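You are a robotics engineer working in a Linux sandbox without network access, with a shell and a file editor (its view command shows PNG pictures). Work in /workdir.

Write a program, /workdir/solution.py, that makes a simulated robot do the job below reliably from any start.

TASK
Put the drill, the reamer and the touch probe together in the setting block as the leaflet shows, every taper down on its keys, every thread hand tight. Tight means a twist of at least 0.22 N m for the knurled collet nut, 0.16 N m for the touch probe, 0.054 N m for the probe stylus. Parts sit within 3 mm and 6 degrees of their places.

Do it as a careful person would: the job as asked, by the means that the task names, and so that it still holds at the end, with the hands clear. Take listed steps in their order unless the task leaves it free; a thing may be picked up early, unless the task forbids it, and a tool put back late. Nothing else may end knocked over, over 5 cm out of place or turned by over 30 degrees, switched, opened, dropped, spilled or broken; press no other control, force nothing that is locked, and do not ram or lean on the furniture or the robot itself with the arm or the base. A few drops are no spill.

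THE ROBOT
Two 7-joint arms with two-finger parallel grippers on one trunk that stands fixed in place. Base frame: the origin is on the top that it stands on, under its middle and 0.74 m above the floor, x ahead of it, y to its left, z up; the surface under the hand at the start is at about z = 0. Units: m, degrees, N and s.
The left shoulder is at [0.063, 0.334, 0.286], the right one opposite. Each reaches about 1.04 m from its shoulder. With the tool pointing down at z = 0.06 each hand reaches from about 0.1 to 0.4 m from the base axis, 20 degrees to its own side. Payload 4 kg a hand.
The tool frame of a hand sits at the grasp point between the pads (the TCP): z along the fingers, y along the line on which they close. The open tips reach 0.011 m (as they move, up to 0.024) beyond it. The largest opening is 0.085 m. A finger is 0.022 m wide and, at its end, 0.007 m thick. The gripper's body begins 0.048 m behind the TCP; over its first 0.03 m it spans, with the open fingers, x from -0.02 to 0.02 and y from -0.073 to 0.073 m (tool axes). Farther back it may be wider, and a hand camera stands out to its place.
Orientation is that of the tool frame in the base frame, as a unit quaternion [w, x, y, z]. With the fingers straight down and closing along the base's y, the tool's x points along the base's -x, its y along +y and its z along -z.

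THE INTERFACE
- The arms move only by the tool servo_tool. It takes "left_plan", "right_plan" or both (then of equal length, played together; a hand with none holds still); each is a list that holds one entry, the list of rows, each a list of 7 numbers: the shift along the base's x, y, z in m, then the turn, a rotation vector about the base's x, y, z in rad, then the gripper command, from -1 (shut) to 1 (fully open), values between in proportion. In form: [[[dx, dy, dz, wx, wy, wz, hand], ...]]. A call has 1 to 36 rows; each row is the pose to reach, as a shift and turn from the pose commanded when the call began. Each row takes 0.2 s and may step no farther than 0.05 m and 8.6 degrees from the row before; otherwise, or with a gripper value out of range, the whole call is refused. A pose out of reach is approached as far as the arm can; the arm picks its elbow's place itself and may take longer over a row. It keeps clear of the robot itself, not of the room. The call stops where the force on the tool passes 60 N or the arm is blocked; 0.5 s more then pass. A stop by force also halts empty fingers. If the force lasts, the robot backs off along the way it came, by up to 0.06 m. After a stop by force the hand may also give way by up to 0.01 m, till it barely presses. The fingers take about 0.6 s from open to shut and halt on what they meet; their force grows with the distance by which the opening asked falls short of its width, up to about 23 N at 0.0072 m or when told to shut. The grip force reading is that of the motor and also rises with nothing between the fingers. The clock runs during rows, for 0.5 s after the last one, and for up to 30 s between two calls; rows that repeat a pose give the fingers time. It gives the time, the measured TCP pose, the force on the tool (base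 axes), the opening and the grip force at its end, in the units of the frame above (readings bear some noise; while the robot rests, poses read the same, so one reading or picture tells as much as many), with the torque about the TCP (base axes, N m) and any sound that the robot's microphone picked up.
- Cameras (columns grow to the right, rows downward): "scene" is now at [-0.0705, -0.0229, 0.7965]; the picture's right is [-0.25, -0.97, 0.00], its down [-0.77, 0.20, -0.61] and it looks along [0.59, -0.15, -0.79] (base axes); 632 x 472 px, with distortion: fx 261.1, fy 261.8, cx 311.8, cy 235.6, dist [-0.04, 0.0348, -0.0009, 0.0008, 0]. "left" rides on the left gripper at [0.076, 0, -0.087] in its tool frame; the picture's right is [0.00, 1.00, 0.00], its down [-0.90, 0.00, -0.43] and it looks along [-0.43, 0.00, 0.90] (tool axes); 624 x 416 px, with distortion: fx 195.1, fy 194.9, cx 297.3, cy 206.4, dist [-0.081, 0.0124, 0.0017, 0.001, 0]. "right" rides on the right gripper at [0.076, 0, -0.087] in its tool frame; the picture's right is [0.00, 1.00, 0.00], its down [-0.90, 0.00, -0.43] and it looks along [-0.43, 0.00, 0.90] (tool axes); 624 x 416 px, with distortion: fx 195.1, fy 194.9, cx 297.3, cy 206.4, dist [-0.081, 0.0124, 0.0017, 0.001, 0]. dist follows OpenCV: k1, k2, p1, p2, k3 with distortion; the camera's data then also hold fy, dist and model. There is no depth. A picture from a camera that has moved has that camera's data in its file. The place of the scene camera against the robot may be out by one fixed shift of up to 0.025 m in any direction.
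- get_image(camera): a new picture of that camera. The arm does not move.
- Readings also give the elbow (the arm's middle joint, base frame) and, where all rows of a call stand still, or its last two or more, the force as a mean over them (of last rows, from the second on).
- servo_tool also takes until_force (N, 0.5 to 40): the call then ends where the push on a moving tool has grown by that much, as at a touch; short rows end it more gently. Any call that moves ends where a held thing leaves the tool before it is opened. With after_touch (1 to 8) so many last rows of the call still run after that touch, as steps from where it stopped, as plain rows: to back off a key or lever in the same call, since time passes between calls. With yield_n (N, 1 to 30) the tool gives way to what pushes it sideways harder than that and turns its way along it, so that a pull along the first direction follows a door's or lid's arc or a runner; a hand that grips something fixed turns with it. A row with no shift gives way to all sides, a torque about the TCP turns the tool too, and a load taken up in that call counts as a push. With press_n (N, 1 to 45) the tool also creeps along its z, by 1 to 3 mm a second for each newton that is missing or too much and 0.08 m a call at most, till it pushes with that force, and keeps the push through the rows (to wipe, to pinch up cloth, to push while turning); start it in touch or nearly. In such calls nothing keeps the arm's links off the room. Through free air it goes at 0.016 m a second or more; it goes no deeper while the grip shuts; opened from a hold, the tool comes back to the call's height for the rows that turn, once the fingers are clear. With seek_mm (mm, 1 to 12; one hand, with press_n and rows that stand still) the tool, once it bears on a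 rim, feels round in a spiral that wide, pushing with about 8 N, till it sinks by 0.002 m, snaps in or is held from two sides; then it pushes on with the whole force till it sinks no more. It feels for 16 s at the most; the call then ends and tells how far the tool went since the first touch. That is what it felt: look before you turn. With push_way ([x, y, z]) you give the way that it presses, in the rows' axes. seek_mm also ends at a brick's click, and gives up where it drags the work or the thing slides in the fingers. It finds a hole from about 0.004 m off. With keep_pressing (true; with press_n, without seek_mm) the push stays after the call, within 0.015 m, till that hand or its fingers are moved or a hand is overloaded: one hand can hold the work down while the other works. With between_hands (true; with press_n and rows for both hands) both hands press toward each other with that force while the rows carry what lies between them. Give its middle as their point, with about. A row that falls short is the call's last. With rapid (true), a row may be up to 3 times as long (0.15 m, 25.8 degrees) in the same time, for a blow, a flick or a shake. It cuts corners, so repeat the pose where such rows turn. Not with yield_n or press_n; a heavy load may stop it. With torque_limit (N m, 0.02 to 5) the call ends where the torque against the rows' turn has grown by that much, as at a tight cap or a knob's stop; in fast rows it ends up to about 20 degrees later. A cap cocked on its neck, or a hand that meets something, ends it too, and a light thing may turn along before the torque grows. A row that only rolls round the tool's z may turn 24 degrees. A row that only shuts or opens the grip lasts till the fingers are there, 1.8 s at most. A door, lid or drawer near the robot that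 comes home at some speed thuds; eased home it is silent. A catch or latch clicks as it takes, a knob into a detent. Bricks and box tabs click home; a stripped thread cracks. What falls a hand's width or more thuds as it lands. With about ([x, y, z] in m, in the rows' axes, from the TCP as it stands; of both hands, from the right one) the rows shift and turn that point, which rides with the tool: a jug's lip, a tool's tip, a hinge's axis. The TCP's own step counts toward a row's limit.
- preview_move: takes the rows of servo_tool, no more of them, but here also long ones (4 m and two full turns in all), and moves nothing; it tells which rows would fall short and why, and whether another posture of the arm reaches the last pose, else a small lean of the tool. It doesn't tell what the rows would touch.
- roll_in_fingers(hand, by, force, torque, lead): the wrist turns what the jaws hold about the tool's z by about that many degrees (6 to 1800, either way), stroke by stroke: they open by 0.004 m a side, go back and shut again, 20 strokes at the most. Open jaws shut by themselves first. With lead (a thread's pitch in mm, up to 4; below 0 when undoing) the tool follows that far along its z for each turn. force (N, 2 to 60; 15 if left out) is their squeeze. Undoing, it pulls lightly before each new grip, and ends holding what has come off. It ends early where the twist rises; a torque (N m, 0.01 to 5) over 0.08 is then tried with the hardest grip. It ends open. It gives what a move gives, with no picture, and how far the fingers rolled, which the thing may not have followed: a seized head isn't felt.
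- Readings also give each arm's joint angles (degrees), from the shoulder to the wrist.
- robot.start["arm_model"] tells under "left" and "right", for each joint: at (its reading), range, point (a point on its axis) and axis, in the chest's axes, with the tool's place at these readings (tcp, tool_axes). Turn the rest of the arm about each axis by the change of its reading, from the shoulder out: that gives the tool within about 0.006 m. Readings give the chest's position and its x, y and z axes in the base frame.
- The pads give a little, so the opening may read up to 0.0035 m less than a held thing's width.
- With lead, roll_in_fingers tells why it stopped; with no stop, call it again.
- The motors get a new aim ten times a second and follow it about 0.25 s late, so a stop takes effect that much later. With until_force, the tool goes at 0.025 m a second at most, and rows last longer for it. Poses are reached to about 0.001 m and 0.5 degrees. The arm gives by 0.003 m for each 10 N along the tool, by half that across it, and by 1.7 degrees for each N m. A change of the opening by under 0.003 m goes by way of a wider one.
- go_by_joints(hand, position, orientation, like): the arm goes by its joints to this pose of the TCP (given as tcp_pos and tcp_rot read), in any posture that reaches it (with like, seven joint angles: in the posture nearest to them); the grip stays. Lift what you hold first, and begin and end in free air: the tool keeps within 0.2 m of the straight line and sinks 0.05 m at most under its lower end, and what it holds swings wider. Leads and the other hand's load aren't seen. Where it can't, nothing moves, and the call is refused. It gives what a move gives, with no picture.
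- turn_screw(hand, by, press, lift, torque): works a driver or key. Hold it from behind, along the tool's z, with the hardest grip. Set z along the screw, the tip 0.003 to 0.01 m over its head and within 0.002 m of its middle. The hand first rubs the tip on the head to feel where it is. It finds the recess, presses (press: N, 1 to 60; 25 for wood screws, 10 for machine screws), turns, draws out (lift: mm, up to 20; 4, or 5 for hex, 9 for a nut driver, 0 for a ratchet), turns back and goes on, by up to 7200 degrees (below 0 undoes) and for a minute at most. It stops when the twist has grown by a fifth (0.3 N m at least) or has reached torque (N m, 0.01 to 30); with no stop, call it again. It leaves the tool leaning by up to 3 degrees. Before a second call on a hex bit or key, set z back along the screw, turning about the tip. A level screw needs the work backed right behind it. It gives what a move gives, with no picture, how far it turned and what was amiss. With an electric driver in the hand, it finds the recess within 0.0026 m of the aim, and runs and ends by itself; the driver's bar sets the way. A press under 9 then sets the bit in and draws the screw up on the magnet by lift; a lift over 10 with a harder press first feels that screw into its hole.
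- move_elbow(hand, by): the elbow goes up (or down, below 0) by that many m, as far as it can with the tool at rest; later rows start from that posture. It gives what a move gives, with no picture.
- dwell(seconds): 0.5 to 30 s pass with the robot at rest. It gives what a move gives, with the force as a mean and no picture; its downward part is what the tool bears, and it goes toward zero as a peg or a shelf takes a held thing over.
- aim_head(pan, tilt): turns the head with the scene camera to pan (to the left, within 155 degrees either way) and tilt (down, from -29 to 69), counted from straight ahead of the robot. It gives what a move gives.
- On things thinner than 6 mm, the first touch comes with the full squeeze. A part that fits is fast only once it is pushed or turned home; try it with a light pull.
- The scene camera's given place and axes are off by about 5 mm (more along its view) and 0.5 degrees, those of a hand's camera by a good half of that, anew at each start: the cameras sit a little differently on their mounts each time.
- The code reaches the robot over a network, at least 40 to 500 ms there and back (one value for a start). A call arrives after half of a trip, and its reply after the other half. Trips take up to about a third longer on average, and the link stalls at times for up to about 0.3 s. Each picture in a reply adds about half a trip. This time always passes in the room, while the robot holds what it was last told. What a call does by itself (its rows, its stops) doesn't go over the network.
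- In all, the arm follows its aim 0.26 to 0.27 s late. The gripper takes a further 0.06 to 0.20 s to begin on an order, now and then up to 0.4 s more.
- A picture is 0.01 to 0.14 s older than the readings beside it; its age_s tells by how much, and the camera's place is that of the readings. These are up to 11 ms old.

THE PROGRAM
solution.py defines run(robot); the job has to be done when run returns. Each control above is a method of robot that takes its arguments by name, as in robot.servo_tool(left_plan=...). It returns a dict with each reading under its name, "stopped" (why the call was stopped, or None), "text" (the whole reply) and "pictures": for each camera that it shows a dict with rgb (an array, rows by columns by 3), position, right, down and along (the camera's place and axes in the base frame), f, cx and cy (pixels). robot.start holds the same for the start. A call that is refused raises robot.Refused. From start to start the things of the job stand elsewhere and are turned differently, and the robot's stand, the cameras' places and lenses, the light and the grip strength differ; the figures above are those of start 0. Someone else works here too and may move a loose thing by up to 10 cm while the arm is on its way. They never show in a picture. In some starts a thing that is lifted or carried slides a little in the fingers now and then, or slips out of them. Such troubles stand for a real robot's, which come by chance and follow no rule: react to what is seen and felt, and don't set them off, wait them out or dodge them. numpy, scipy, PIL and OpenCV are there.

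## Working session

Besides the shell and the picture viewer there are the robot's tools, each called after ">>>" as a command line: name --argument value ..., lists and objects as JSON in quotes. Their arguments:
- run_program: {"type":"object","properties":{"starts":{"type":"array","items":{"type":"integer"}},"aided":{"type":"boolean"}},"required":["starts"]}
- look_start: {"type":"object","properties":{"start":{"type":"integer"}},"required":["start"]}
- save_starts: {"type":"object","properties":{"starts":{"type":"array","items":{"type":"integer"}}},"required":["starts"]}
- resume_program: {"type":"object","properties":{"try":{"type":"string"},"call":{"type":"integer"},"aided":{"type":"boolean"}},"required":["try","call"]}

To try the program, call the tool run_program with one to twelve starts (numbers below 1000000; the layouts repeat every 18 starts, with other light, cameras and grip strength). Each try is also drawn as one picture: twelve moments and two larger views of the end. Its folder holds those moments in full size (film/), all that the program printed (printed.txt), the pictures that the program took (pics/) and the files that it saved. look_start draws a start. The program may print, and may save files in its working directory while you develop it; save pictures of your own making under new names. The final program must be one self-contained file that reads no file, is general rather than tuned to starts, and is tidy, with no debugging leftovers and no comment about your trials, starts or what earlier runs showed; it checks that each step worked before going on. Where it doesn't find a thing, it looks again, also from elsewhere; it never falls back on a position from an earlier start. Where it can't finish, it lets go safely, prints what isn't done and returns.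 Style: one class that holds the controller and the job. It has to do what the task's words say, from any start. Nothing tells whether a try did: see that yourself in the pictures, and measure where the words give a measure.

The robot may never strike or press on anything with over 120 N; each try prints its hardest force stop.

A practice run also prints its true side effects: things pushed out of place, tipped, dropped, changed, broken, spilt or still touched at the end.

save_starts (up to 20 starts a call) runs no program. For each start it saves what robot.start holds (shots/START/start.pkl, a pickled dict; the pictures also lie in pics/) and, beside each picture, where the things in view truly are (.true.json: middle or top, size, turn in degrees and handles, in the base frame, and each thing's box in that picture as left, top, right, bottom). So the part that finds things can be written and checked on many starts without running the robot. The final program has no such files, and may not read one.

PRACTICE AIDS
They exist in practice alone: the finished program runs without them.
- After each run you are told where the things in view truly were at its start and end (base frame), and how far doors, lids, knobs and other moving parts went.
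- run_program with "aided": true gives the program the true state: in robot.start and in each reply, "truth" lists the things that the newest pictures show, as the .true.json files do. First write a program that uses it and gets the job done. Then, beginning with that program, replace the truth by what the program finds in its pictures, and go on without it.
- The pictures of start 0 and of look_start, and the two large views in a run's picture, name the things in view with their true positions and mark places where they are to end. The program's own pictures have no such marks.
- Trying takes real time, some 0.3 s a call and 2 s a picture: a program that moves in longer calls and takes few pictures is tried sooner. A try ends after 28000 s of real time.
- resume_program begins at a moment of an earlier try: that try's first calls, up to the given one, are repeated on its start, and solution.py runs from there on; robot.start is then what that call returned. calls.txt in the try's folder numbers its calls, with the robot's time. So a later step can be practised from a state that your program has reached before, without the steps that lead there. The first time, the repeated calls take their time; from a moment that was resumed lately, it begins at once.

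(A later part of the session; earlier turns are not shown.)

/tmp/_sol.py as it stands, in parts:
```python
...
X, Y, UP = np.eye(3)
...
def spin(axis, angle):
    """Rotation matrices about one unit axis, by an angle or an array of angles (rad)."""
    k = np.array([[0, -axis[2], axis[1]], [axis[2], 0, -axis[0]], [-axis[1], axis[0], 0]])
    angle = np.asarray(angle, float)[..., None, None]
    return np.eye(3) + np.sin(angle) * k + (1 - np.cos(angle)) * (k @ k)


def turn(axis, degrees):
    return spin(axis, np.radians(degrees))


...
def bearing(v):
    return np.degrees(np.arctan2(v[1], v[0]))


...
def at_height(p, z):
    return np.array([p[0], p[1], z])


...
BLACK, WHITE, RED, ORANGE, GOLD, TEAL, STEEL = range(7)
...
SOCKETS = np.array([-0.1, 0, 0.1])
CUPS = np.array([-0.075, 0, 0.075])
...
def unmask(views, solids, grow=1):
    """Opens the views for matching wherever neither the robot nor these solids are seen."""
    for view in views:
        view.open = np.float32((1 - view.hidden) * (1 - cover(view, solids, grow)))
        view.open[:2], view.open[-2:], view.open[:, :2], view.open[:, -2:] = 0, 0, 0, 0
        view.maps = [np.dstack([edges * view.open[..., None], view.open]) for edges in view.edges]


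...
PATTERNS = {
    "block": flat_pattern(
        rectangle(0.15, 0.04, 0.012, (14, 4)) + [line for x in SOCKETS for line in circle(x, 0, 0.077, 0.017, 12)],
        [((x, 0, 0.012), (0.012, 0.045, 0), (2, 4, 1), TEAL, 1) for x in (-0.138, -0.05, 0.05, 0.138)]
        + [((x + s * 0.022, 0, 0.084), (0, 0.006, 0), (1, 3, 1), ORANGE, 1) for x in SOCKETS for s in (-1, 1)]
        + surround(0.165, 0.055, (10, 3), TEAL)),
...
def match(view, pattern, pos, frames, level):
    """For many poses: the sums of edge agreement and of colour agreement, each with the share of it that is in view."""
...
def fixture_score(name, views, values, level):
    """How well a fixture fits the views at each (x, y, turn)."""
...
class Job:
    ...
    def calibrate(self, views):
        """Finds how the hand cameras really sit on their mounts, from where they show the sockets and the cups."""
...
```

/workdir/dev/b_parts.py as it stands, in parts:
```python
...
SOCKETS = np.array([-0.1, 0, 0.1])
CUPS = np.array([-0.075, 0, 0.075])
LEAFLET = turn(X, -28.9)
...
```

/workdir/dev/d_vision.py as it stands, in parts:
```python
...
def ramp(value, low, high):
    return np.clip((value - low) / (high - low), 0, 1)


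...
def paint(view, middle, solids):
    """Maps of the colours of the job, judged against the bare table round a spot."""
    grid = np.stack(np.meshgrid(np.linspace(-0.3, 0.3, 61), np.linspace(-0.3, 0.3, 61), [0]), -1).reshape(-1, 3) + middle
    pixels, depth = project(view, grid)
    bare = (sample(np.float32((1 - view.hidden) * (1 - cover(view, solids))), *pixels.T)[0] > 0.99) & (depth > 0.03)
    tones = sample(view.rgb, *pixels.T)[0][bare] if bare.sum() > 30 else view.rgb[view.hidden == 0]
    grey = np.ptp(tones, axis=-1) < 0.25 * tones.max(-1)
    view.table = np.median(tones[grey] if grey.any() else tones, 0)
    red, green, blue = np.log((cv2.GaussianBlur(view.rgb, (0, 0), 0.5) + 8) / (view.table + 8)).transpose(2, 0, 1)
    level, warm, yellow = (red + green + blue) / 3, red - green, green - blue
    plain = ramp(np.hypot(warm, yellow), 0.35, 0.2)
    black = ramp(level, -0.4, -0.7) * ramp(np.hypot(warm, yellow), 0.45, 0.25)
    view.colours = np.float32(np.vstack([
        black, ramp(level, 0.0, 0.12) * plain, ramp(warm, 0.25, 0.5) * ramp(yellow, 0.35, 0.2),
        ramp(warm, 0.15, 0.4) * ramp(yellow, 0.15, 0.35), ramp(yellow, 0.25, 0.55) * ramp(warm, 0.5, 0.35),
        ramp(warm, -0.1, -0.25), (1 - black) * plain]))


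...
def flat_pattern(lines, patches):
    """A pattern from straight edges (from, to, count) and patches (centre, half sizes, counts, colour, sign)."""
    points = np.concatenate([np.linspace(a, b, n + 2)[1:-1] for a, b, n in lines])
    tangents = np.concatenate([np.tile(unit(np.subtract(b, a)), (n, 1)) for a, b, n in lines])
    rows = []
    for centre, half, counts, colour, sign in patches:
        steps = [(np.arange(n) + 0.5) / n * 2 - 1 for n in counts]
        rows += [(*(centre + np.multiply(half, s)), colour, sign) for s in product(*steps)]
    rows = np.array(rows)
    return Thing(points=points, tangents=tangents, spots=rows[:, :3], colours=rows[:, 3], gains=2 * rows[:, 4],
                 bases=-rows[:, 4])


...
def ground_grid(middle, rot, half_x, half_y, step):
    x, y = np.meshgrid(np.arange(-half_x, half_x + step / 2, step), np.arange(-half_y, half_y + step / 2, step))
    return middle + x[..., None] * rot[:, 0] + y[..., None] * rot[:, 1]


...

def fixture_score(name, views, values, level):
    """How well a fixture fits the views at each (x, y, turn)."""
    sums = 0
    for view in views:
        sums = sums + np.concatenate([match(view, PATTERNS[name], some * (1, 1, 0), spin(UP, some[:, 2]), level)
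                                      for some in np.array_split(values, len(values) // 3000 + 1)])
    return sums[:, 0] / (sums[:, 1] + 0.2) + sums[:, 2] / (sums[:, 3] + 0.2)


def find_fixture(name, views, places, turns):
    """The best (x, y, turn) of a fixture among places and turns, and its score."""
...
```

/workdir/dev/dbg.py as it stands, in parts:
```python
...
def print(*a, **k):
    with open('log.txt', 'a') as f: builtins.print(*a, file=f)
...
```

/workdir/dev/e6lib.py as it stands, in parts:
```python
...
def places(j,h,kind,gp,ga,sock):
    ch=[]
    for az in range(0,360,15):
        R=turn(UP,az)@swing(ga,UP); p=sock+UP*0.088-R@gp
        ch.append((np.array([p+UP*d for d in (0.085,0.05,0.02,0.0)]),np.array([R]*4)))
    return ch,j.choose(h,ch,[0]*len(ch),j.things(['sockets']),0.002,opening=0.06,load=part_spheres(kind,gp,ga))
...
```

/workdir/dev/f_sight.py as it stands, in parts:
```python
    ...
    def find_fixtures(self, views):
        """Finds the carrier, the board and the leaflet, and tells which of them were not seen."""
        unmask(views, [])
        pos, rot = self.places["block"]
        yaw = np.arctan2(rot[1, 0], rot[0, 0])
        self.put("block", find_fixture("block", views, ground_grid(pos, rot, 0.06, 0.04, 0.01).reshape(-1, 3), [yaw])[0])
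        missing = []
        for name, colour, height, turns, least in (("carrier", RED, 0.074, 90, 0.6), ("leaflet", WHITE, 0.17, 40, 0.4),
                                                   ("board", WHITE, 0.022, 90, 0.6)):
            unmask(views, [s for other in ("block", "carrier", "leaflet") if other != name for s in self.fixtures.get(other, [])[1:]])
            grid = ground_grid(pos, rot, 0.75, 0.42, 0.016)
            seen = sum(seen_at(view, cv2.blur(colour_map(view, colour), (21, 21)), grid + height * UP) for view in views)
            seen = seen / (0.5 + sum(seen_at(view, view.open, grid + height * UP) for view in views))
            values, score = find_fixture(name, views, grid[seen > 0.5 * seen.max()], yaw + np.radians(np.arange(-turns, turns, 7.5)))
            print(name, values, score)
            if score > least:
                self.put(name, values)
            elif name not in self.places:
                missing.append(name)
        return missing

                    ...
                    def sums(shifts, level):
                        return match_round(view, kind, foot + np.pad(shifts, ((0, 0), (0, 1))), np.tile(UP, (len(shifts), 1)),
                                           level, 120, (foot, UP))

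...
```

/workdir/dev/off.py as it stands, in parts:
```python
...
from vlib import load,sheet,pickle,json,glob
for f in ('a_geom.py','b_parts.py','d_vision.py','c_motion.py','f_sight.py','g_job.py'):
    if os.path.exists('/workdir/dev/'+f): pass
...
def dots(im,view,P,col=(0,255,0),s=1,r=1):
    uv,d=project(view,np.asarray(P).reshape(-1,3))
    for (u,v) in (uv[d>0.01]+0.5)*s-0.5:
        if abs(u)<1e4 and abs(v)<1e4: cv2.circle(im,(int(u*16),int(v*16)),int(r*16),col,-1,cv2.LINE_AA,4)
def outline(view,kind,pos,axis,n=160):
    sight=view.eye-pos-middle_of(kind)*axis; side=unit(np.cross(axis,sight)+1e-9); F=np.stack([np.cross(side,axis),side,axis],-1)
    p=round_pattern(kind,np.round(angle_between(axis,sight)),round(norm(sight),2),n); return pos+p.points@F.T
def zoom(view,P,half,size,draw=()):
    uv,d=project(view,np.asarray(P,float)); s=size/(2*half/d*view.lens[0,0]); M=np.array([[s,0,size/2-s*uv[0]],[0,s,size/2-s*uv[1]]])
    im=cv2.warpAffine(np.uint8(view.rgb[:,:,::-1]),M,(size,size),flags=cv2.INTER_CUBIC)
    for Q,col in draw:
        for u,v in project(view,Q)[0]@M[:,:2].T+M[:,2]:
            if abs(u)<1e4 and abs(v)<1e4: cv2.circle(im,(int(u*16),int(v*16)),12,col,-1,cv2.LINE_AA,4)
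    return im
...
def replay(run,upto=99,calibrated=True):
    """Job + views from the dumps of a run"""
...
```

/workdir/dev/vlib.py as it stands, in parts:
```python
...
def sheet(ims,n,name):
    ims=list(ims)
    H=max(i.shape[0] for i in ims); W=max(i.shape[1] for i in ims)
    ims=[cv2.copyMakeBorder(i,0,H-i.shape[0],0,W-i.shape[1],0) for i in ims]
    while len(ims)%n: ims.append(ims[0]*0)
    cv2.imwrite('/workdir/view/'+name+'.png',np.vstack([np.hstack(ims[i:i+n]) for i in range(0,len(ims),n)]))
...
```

View /workdir/view/t2.png

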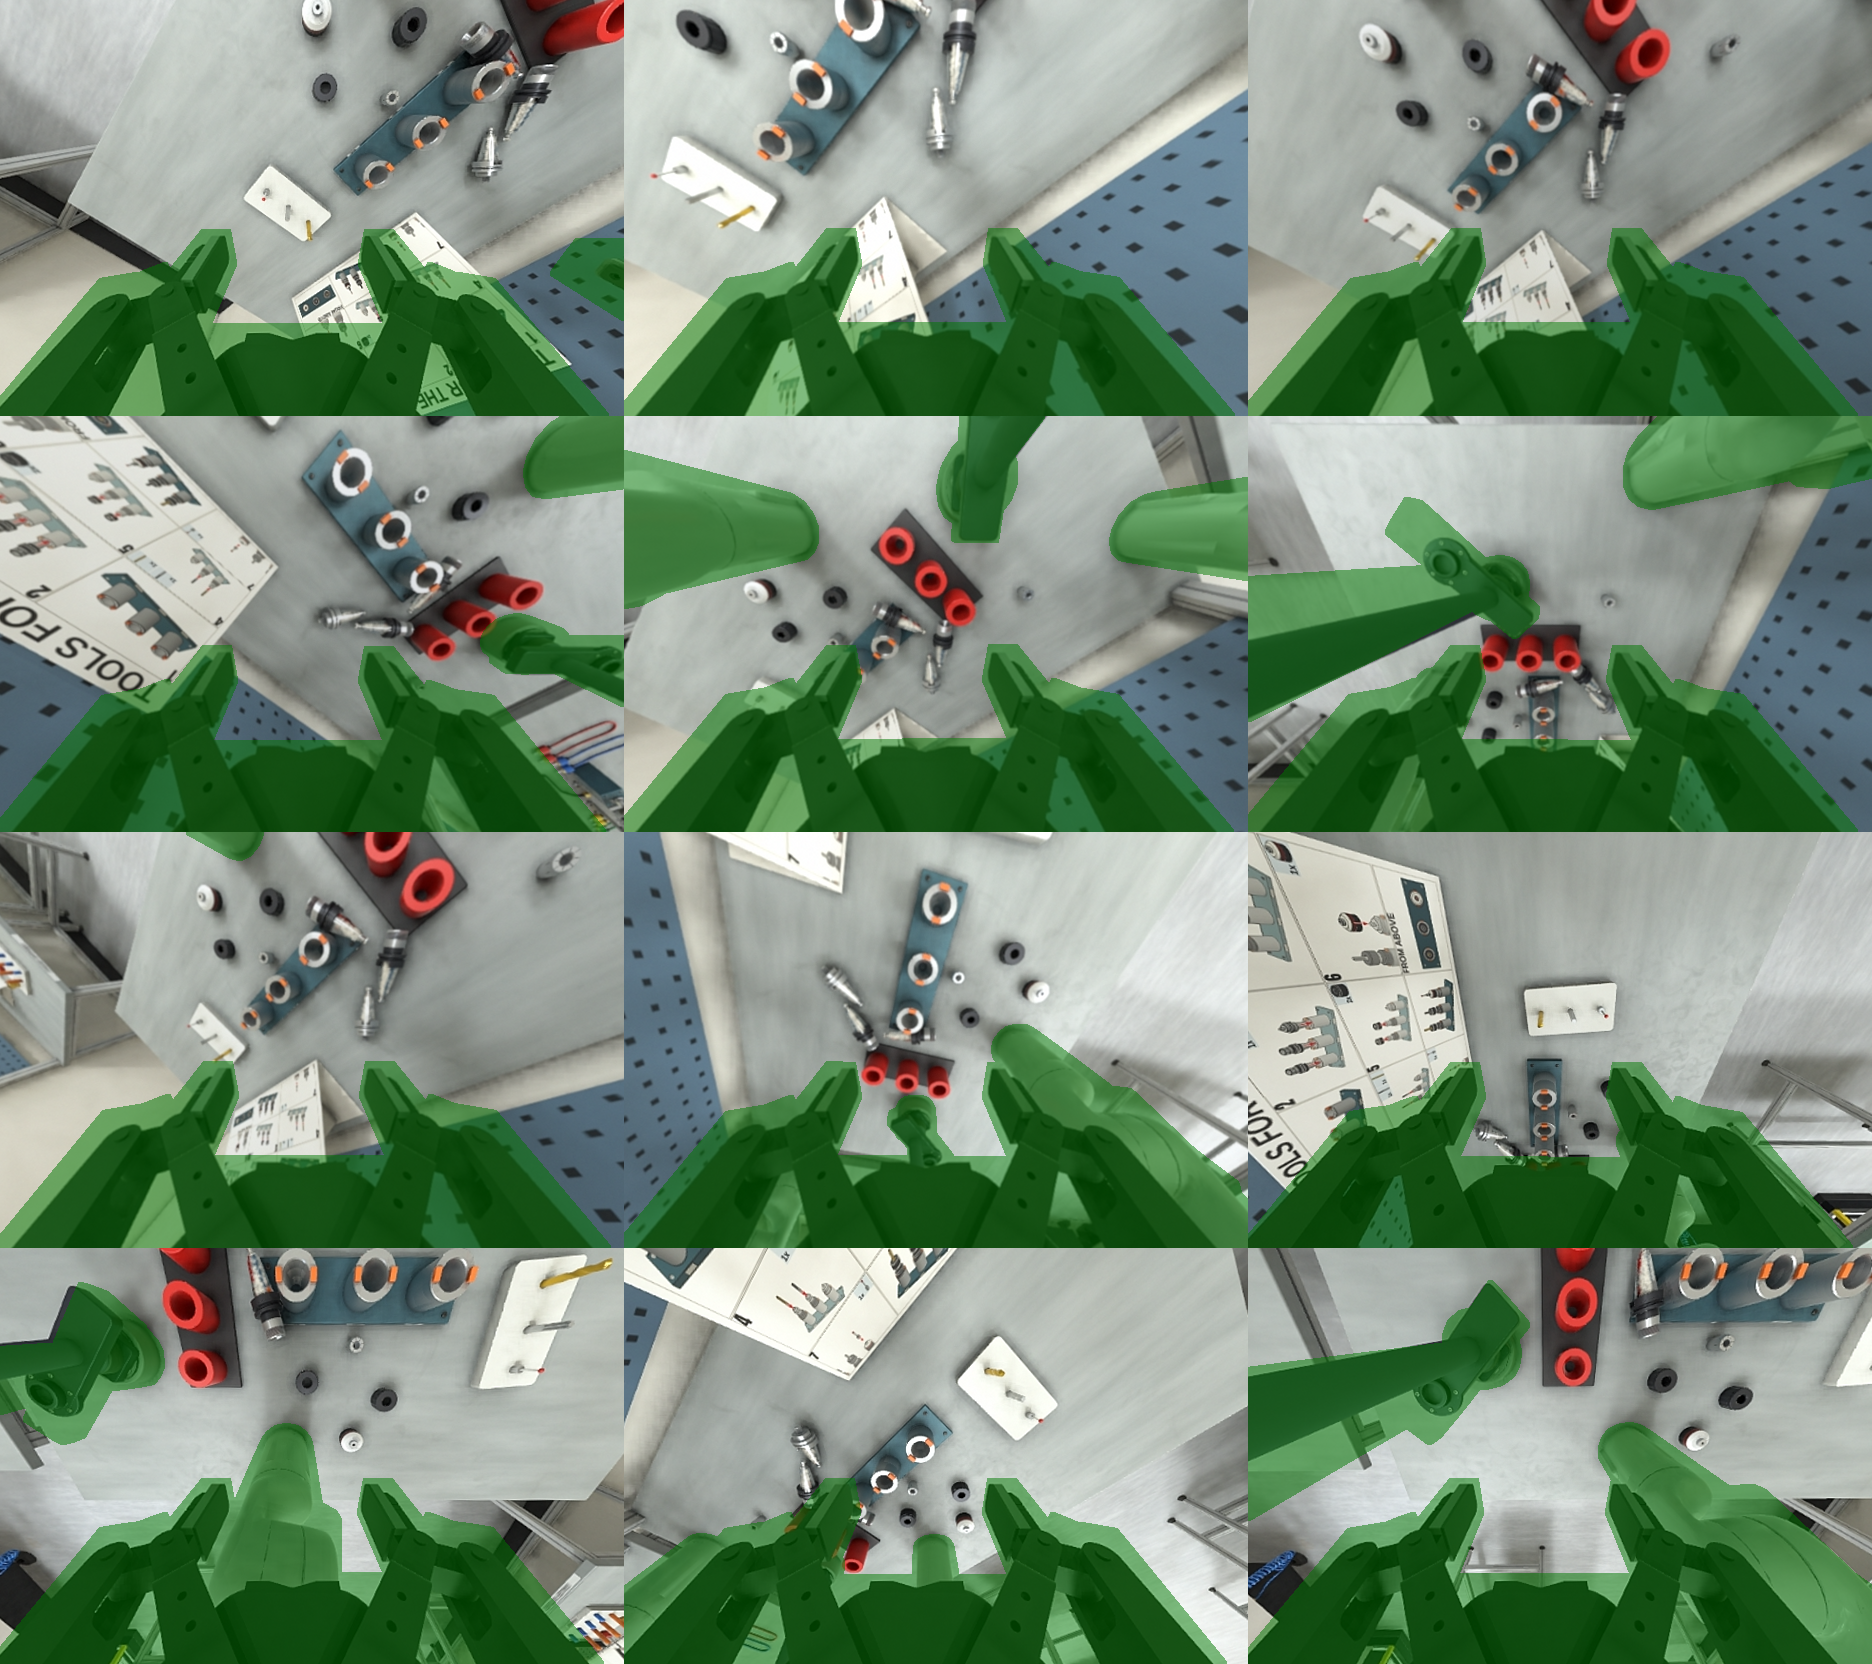

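```bash
cd /workdir/dev; cat > t3.py <<'EOF'
from off import *
ims=[]
for run in sys.argv[1:]:
    j,views,truth=replay(run)
    unmask(views,[])
    for name,tn in (('board','tool board'),('leaflet','leaflet'),('carrier','taper carrier')):
        t=[t for t in truth if t['name']==tn][0]
        val=np.array([[*t['centre'][:2],np.radians(t['yaw'])]])
        s=sum(match(v,PATTERNS[name],val*(1,1,0),spin(UP,val[:,2]),1) for v in views)[0]
        print(run,name,val,[fixture_score(name,views,val,l)[0].round(2) for l in (0,1,2)],s[0]/s[1],s[2]/s[3],s[1])
    for v in views[2:12:3]:
        H=v.size[1]; im=np.uint8(255*v.colours[WHITE*H:(WHITE+1)*H]); im=cv2.cvtColor(im,cv2.COLOR_GRAY2BGR)
        t=[t for t in truth if t['name']=='leaflet'][0]
        dots(im,v,at_height(t['centre'],0)+PATTERNS['leaflet'].points@turn(UP,t['yaw']).T,(0,0,255),1,2)
        ims.append(cv2.resize(im,None,fx=.7,fy=.7))
sheet(ims,4,'t3')
EOF
python t3.py 016_start0 016_start4 016_start7 016_start9
```

```text
0.8926096601082258 [np.float32(0.0), np.float32(0.37377387)]
016_start0 board [[ 0.505  -0.459  -0.6981]] [np.float64(0.87), np.float64(0.99), np.float64(1.1)] 0.4481145416437969 0.5666321130128129 7.430887876078486
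016_start0 leaflet [[ 0.741  -0.239  -0.8029]] [np.float64(1.13), np.float64(1.25), np.float64(1.38)] 0.5945723157949215 0.7283120142485195 3.23388671875
016_start0 carrier [[ 0.141  -0.064  -0.7854]] [np.float64(0.87), np.float64(0.97), np.float64(1.12)] 0.2820096175599764 0.7055327146495537 9.098063174635172
0.8190491266564972 [np.float32(0.0), np.float32(0.34467226)]
016_start4 board [[ 0.279  -0.031  -2.0071]] [np.float64(1.02), np.float64(1.12), np.float64(1.26)] 0.4714782367872368 0.6829348291419187 6.627502411603928
016_start4 leaflet [[ 0.557  -0.029  -1.5708]] [np.float64(0.93), np.float64(1.12), np.float64(1.38)] 0.4646623412375363 0.70862289904707 4.3558197021484375
016_start4 carrier [[ 0.29    0.553  -1.7628]] [np.float64(0.73), np.float64(0.79), np.float64(0.89)] 0.2550222055315933 0.5564403440735157 7.977430533617735
1.0536586303016926 [np.float32(0.0), np.float32(0.27690113)]
016_start7 board [[ 0.543  -0.369  -1.0996]] [np.float64(1.0), np.float64(1.09), np.float64(1.24)] 0.4201032863761118 0.695407548186449 9.016357399523258
016_start7 leaflet [[ 0.737 -0.192 -0.733]] [np.float64(0.99), np.float64(1.11), np.float64(1.31)] 0.5304642814638135 0.6277420783638871 4.7067413330078125
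016_start7 carrier [[ 0.177  -0.028  -0.7854]] [np.float64(1.01), np.float64(1.08), np.float64(1.17)] 0.36887836501012117 0.7411712479793061 6.830132327973843
0.807249019281906 [np.float32(0.0), np.float32(0.42074952)]
016_start9 board [[ 0.349  -0.456  -0.9425]] [np.float64(0.98), np.float64(1.06), np.float64(1.15)] 0.5547334954474441 0.5327602005922562 7.81184895336628
016_start9 leaflet [[ 0.706  -0.291  -1.0647]] [np.float64(0.97), np.float64(1.14), np.float64(1.34)] 0.4848015890005029 0.7050503828266906 4.3994140625
016_start9 carrier [[ 0.178   0.011  -0.7156]] [np.float64(0.86), np.float64(0.94), np.float64(1.02)] 0.29840970304868275 0.66221502347771 9.649576842784882
```

View /workdir/view/t3.png

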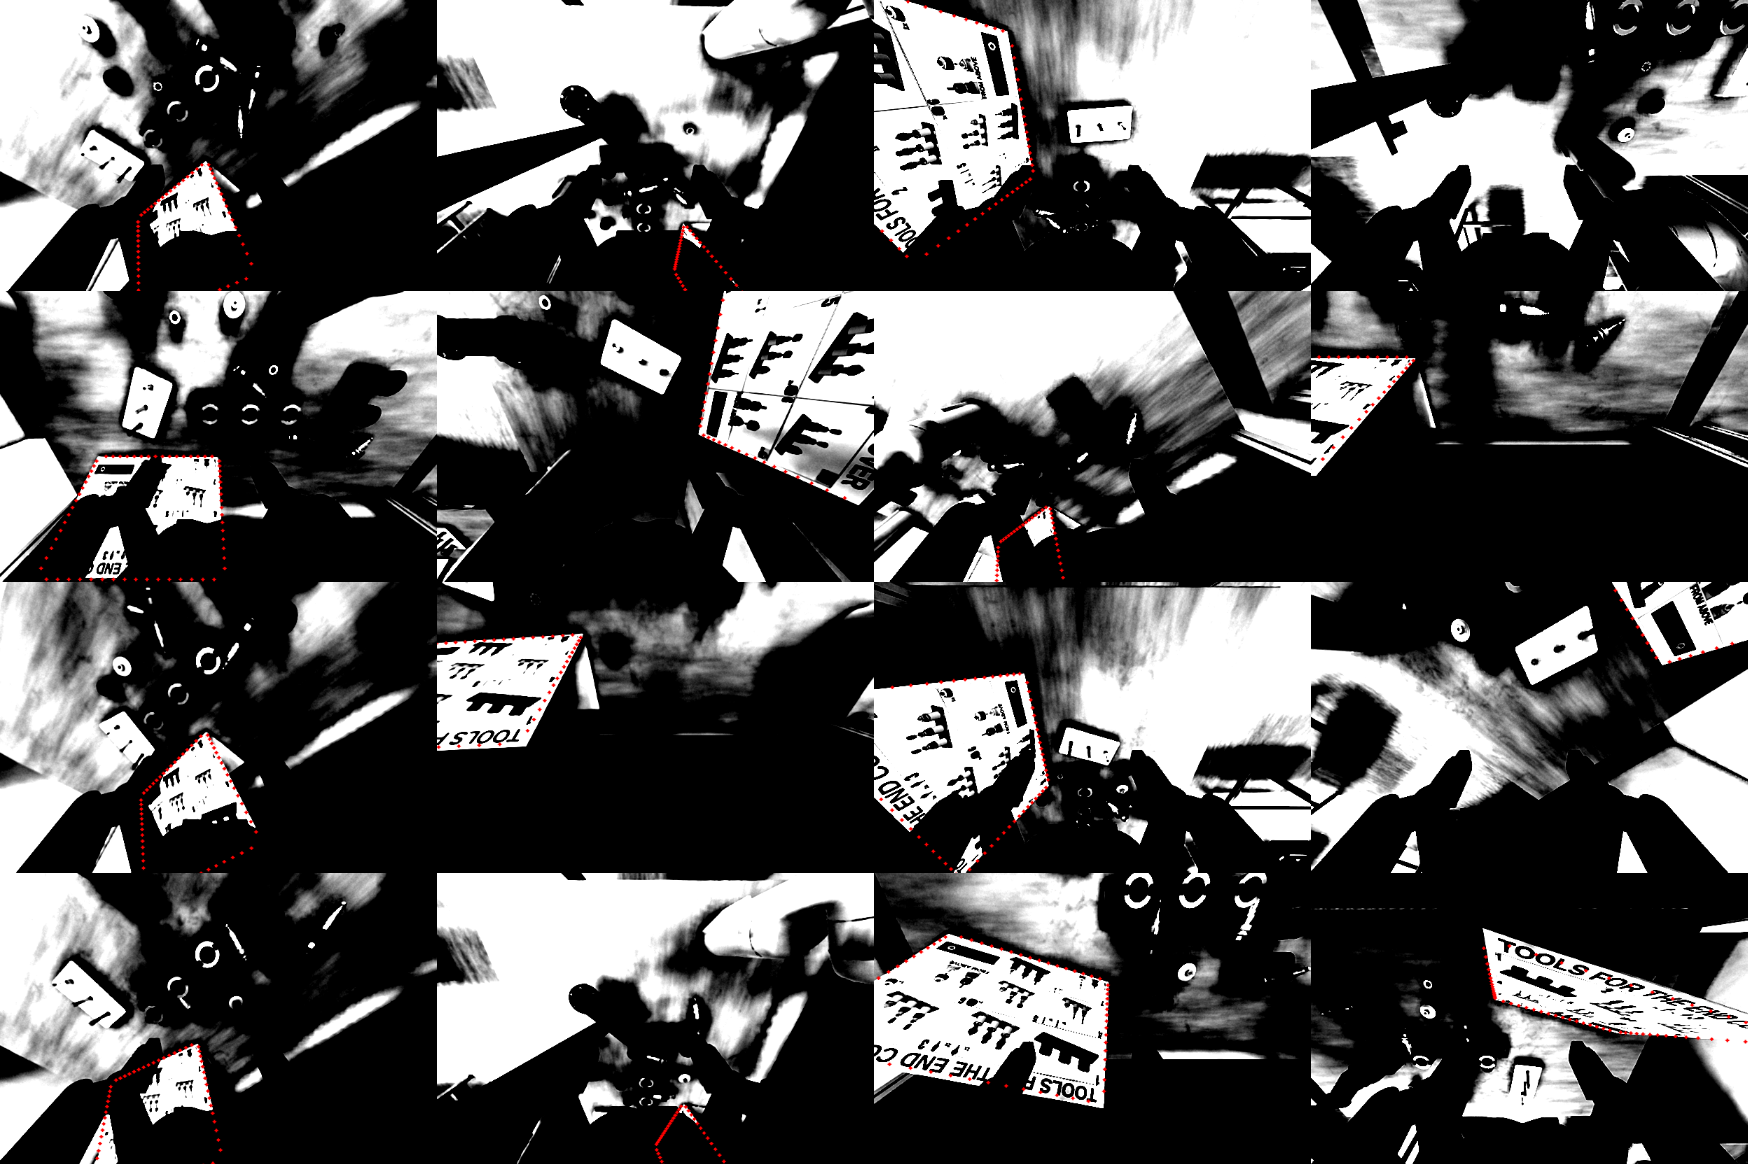

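```bash
cd /workdir/dev; python - <<'EOF'
s=open('d_vision.py').read()
s=s.replace('''    view.colours = np.float32(np.vstack([
        black, ramp(level, 0.0, 0.12) * plain,''','''    white = ramp(level / max(np.percentile(level, 99.5), 0.1), 0.3, 0.75) * plain
    view.colours = np.float32(np.vstack([
        black, white,''')
s=s.replace("return sums[:, 0] / (sums[:, 1] + 0.2) + sums[:, 2] / (sums[:, 3] + 0.2)","return merit(sums, len(views))")
s=s.replace('''def fixture_score(''','''def merit(sums, views, tint=1.0):
    """Edge and colour agreement as one score; what is hardly in view scores low."""
    doubt = 0.2 * np.sqrt(views)
    return sums[:, 0] / (sums[:, 1] + doubt) + tint * sums[:, 2] / (sums[:, 3] + doubt)


def fixture_score(''')
open('d_vision.py','w').write(s)
s=open('f_sight.py').read()
a=s.index('        for name, colour, height, turns, least in'); b=s.index('            print(name, values, score)')
s=s[:a]+'''        grid = ground_grid(pos, rot, 0.65, 0.36, 0.018).reshape(-1, 3)
        for name, turns, least in (("carrier", 90, 0.5), ("leaflet", 45, 0.5), ("board", 90, 0.6)):
            unmask(views, [s for other in ("block", "carrier", "leaflet") if other != name for s in self.fixtures.get(other, [])[1:]])
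            values, score = find_fixture(name, views, grid, yaw + np.radians(np.arange(-turns, turns, 10)))
'''+s[b:]
open('f_sight.py','w').write(s)
EOF
cat > t3.py <<'EOF'
from off import *
for run in sys.argv[1:]:
    j,views,truth=replay(run)
    for vs in (views[:6],views):
        t0=time.time(); j.find_fixtures(vs)
        out=[]
        for name,tn in (('board','tool board'),('leaflet','leaflet'),('carrier','taper carrier')):
            t=[t for t in truth if t['name']==tn][0]
            if name in j.places: out.append((name,((j.places[name][0]-t['centre'])[:2]*1000).round(1).tolist(),round(float(bearing(j.places[name][1][:,0]))-t['yaw'],1)))
        print('==',run,out,round(time.time()-t0,1))
EOF
python t3.py 016_start0 016_start4 016_start7 016_start9; ls ../runs/014_start8
```

```text
0.8926096601082258 [np.float32(0.0), np.float32(0.37377387)]
carrier [ 0.1446 -0.0635 -0.7907] 0.9082986851610257
leaflet [ 0.7405 -0.2398 -0.796 ] 1.1246834217578443
board [ 0.5021 -0.457  -0.7158] 1.1277818247065214
== 016_start0 [('board', [-2.9, 2.0], -1.0), ('leaflet', [-0.5, -0.8], 0.4), ('carrier', [3.6, 0.5], -0.3)] 3.0
carrier [ 0.145  -0.0645 -0.7892] 0.9872738930760347
leaflet [ 0.7411 -0.2403 -0.7968] 1.1103918181286603
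board [ 0.5034 -0.4569 -0.7163] 1.1958684804603592
== 016_start0 [('board', [-1.6, 2.1], -1.0), ('leaflet', [0.1, -1.3], 0.3), ('carrier', [4.0, -0.5], -0.2)] 6.6
0.8190491266564972 [np.float32(0.0), np.float32(0.34467226)]
carrier [ 0.2963  0.5409 -1.7502] 0.8718414663357095
leaflet [ 0.5599 -0.0325 -1.5644] 1.0601819863061221
board [ 0.2815 -0.0296 -2.0131] 1.267437131575569
== 016_start4 [('board', [2.5, 1.4], -0.3), ('leaflet', [2.9, -3.5], 0.4), ('carrier', [6.3, -12.1], 0.7)] 2.8
carrier [ 0.495   0.0059 -3.125 ] 0.8724915744084665
leaflet [ 0.5598 -0.0326 -1.5631] 1.065222592302054
board [ 0.4903  0.0087 -3.1399] 0.9396635566970013
== 016_start4 [('board', [211.3, 39.7], -64.9), ('leaflet', [2.8, -3.6], 0.4), ('carrier', [205.0, -547.1], -78.0)] 6.2
1.0536586303016926 [np.float32(0.0), np.float32(0.27690113)]
carrier [ 0.1769 -0.0284 -0.7777] 1.0231832773988656
leaflet [ 0.734  -0.1903 -0.738 ] 1.0952949974164503
board [ 0.5399 -0.3659 -1.1057] 1.2176526235466363
== 016_start7 [('board', [-3.1, 3.1], -0.4), ('leaflet', [-3.0, 1.7], -0.3), ('carrier', [-0.1, -0.4], 0.4)] 3.2
carrier [ 0.1765 -0.0289 -0.7836] 1.0023886542628695
leaflet [ 0.7351 -0.1899 -0.7309] 1.060970568010084
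board [ 0.5402 -0.366  -1.1153] 1.1230865802975798
== 016_start7 [('board', [-2.8, 3.0], -0.9), ('leaflet', [-1.9, 2.1], 0.1), ('carrier', [-0.5, -0.9], 0.1)] 7.0
0.807249019281906 [np.float32(0.0), np.float32(0.42074952)]
carrier [ 0.178   0.0091 -0.6973] 0.9322301535757982
leaflet [ 0.7083 -0.2885 -1.0657] 1.143866987867594
board [ 0.3509 -0.4539 -0.9344] 1.305166718290096
== 016_start9 [('board', [1.9, 2.1], 0.5), ('leaflet', [2.3, 2.5], -0.1), ('carrier', [-0.0, -1.9], 1.0)] 3.0
carrier [ 0.1784  0.0094 -0.7177] 0.9270931192836682
leaflet [ 0.7068 -0.2892 -1.0716] 1.094759029365969
board [ 0.3502 -0.4543 -0.9397] 1.2216406599897955
== 016_start9 [('board', [1.2, 1.7], 0.2), ('leaflet', [0.8, 1.8], -0.4), ('carrier', [0.4, -1.6], -0.1)] 7.4
calls.txt
chu.pkl
col.pkl
dri.pkl
film
film.png
lea.pkl
nut.pkl
pics
printed.txt
rea.pkl
soc.pkl
solution.py
sty.pkl
```

```bash
cd /workdir/dev; python - <<'EOF'
s=open('d_vision.py').read()
s=s.replace("bases=-rows[:, 4])","bases=-np.maximum(rows[:, 4], 0))")
open('d_vision.py','w').write(s)
EOF
cat > t4.py <<'EOF'
from off import *
j,views,truth=replay('016_start0')
j.find_fixtures(views); j.calibrate(views)
ims=[]
pos,rot=j.places['carrier']; bp,br=j.places['block']
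for i in (2,6,9,11):
    v=views[i]
    ims.append(zoom(v,pos+0.04*UP,0.13,460,[(pos+PATTERNS['carrier'].points@rot.T,(0,255,0))]+[(outline(v,'cup',pos+rot[:,1]*y,UP),(0,255,255)) for y in CUPS]))
for i in (1,3,7,9):
    v=views[i]
    ims.append(zoom(v,bp+0.04*UP,0.16,460,[(bp+PATTERNS['block'].points[:36]@br.T,(0,255,0))]+[(outline(v,'socket',bp+br[:,0]*y,UP),(0,255,255)) for y in SOCKETS]))
sheet(ims,4,'t4')
EOF
python t4.py
```

```text
0.6212635029934638 [np.float32(0.0), np.float32(0.36748865)]
carrier [ 0.145  -0.0644 -0.7904] 0.7343362041021443
leaflet [ 0.7409 -0.2408 -0.8012] 0.8140699977950805
board [ 0.5036 -0.4569 -0.7117] 0.7122659272931336
```

View /workdir/view/t4.png

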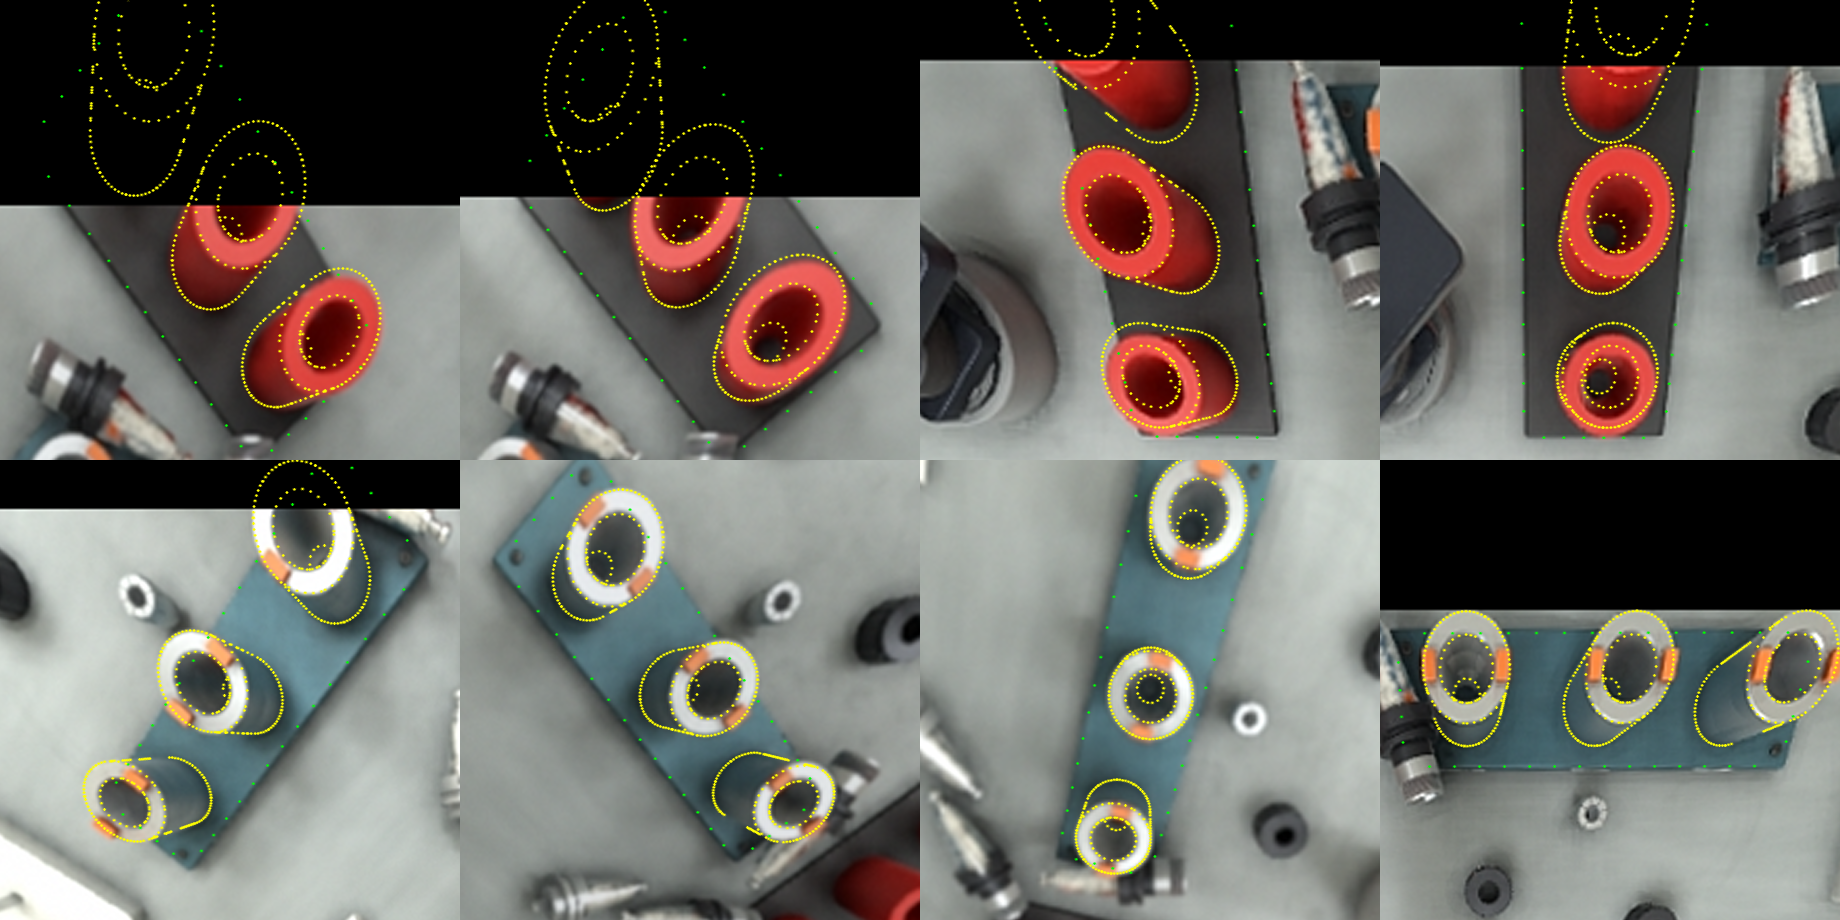

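```bash
cd /workdir/dev; sed -i 's/CUPS = np.array(\[-0.075, 0, 0.075\])/CUPS = np.array([-0.08, 0, 0.08])/; s/"cup": .*/"cup": [(8, 0, RED), (8, 26, RED), (74, 26, RED), (74, 16, RED), (28, 10, RED), (28, 0, RED)],/' b_parts.py
cat > t5.py <<'EOF'
from off import *
def ringscore(views,c,r,level=0):
    a=np.linspace(0,2*np.pi,72,endpoint=False)
    p=Thing(points=np.c_[np.cos(a),np.sin(a),0*a]*r,tangents=np.c_[-np.sin(a),np.cos(a),0*a],spots=np.zeros((1,3)),colours=np.zeros(1),gains=np.zeros(1),bases=np.zeros(1))
    s=sum(match(v,p,c,np.tile(np.eye(3),(len(c),1,1)),level) for v in views); return s[:,0]/s[:,1]
from scipy.optimize import minimize
for run in sys.argv[1:]:
    j,views,truth=replay(run)
    j.find_fixtures(views); j.calibrate(views); print(run,j.mounts['left'],j.mounts['right'],np.sqrt(np.mean(j.fit.fun**2)))
    t=[t for t in truth if t['name']=='taper carrier'][0]; print('carrier err',(j.places['carrier'][0]-t['centre'])[:2]*1000)
    unmask(views,j.fixtures['leaflet'][1:])
    for name,ax,offs,z,rs in (('block',0,SOCKETS,.077,(.0265,.0162)),('carrier',1,CUPS,.074,(.026,.016))):
        pos,rot=j.places[name]
        for o in offs:
            c0=pos+rot[:,ax]*o+z*UP; out=[]
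            for r0 in rs:
                f=lambda x:-ringscore(views,(c0+x[:3]*1e-3)[None],r0+x[3]*1e-3)[0]
                r=minimize(f,np.zeros(4),method='Nelder-Mead',options=dict(initial_simplex=np.vstack([np.zeros(4),np.eye(4)]),xatol=.02))
                out.append((np.r_[r.x[:3]@rot,r0*1000+r.x[3]].round(2).tolist(),round(-float(r.fun),2)))
            print('  ',name,o,out)
EOF
python t5.py 016_start0 016_start4 016_start7 016_start9 | grep -v "^carrier \[\|^leaflet\|^board\|^0\."
```

```text
016_start0 [-0.0009  0.0007 -0.0045  0.0017 -0.0032  0.0037] [ 0.0018  0.001  -0.0024  0.0031 -0.0008  0.0009] 0.18368409120596704
carrier err [ 0.9991 -0.0696]
   block -0.1 [([0.03, -0.05, 0.17, 26.72], 0.6), ([-0.01, -0.13, 1.22, 16.74], 0.56)]
   block 0.0 [([0.14, -0.0, 0.37, 26.64], 0.59), ([-0.08, -0.13, 1.39, 16.76], 0.6)]
   block 0.1 [([-0.22, 0.03, 0.39, 26.7], 0.53), ([0.06, -0.28, 0.96, 16.56], 0.58)]
   carrier -0.08 [([-0.38, 0.08, -0.72, 26.57], 0.69), ([-0.16, -0.12, 0.03, 16.43], 0.75)]
   carrier 0.0 [([-0.28, -0.01, -0.54, 26.79], 0.74), ([-0.13, -0.15, -0.67, 16.37], 0.75)]
   carrier 0.08 [([-0.1, -0.0, -0.72, 26.71], 0.71), ([-0.33, -0.21, -0.48, 16.24], 0.76)]
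016_start4 [-0.0014 -0.0022 -0.0039  0.0004 -0.0015  0.0008] [ 0.0004 -0.0001 -0.0078 -0.0002 -0.004   0.0044] 0.2773060632562071
carrier err [-0.2895 -0.9736]
   block -0.1 [([0.21, -0.06, 0.89, 26.37], 0.51), ([0.03, -0.07, 1.23, 16.98], 0.57)]
   block 0.0 [([-0.09, -0.1, 0.26, 26.63], 0.62), ([-0.09, -0.23, 1.01, 16.96], 0.6)]
   block 0.1 [([0.14, 0.04, 0.27, 26.69], 0.52), ([-0.37, -0.25, 0.83, 16.72], 0.57)]
   carrier -0.08 [([-0.15, 0.31, -0.78, 26.64], 0.63), ([0.16, -0.11, 0.02, 16.3], 0.69)]
   carrier 0.0 [([0.01, 0.05, -0.54, 26.48], 0.66), ([-0.11, -0.2, -0.13, 16.4], 0.7)]
   carrier 0.08 [([-0.18, -0.05, -0.62, 26.6], 0.66), ([-0.09, -0.19, 0.01, 16.51], 0.68)]
016_start7 [-0.0028 -0.0021 -0.0031  0.0048  0.0015  0.001 ] [-0.     -0.0011  0.0004  0.0015 -0.0013  0.0005] 0.1931480006208499
carrier err [-0.9652 -1.2227]
   block -0.1 [([0.08, -0.01, 0.41, 26.6], 0.55), ([-0.12, -0.24, 0.83, 16.81], 0.58)]
   block 0.0 [([0.21, -0.06, 0.33, 26.82], 0.58), ([-0.15, -0.18, 0.43, 16.6], 0.59)]
   block 0.1 [([0.33, 0.13, -0.1, 26.87], 0.48), ([-0.12, -0.16, 0.5, 16.52], 0.53)]
   carrier -0.08 [([0.14, 0.06, -0.49, 26.38], 0.7), ([-0.12, -0.03, 0.58, 16.36], 0.8)]
   carrier 0.0 [([-0.13, 0.03, -0.16, 26.76], 0.75), ([-0.13, 0.0, 0.14, 16.4], 0.76)]
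   carrier 0.08 [([-0.01, 0.01, -0.52, 26.72], 0.74), ([-0.26, -0.25, -0.31, 16.19], 0.73)]
016_start9 [ 0.0005  0.0014 -0.0021 -0.003   0.0019 -0.0053] [-0.0008 -0.0002  0.0024 -0.0013  0.0016 -0.0035] 0.20737284299103087
carrier err [-0.1469  0.0331]
   block -0.1 [([0.09, -0.07, 0.64, 26.5], 0.57), ([0.03, -0.08, 1.5, 16.96], 0.58)]
   block 0.0 [([-0.07, -0.03, 0.56, 26.64], 0.59), ([-0.06, -0.08, 1.25, 16.84], 0.64)]
   block 0.1 [([-0.09, -0.04, 0.15, 26.68], 0.46), ([-0.01, -0.16, 0.94, 16.66], 0.57)]
   carrier -0.08 [([-0.23, -0.03, -0.04, 26.6], 0.7), ([-0.18, -0.38, 0.43, 16.41], 0.73)]
   carrier 0.0 [([0.03, -0.07, -0.34, 26.76], 0.69), ([0.16, -0.31, 0.09, 16.22], 0.74)]
   carrier 0.08 [([-0.2, -0.15, -0.26, 26.89], 0.64), ([0.29, -0.43, 0.18, 16.26], 0.71)]
```

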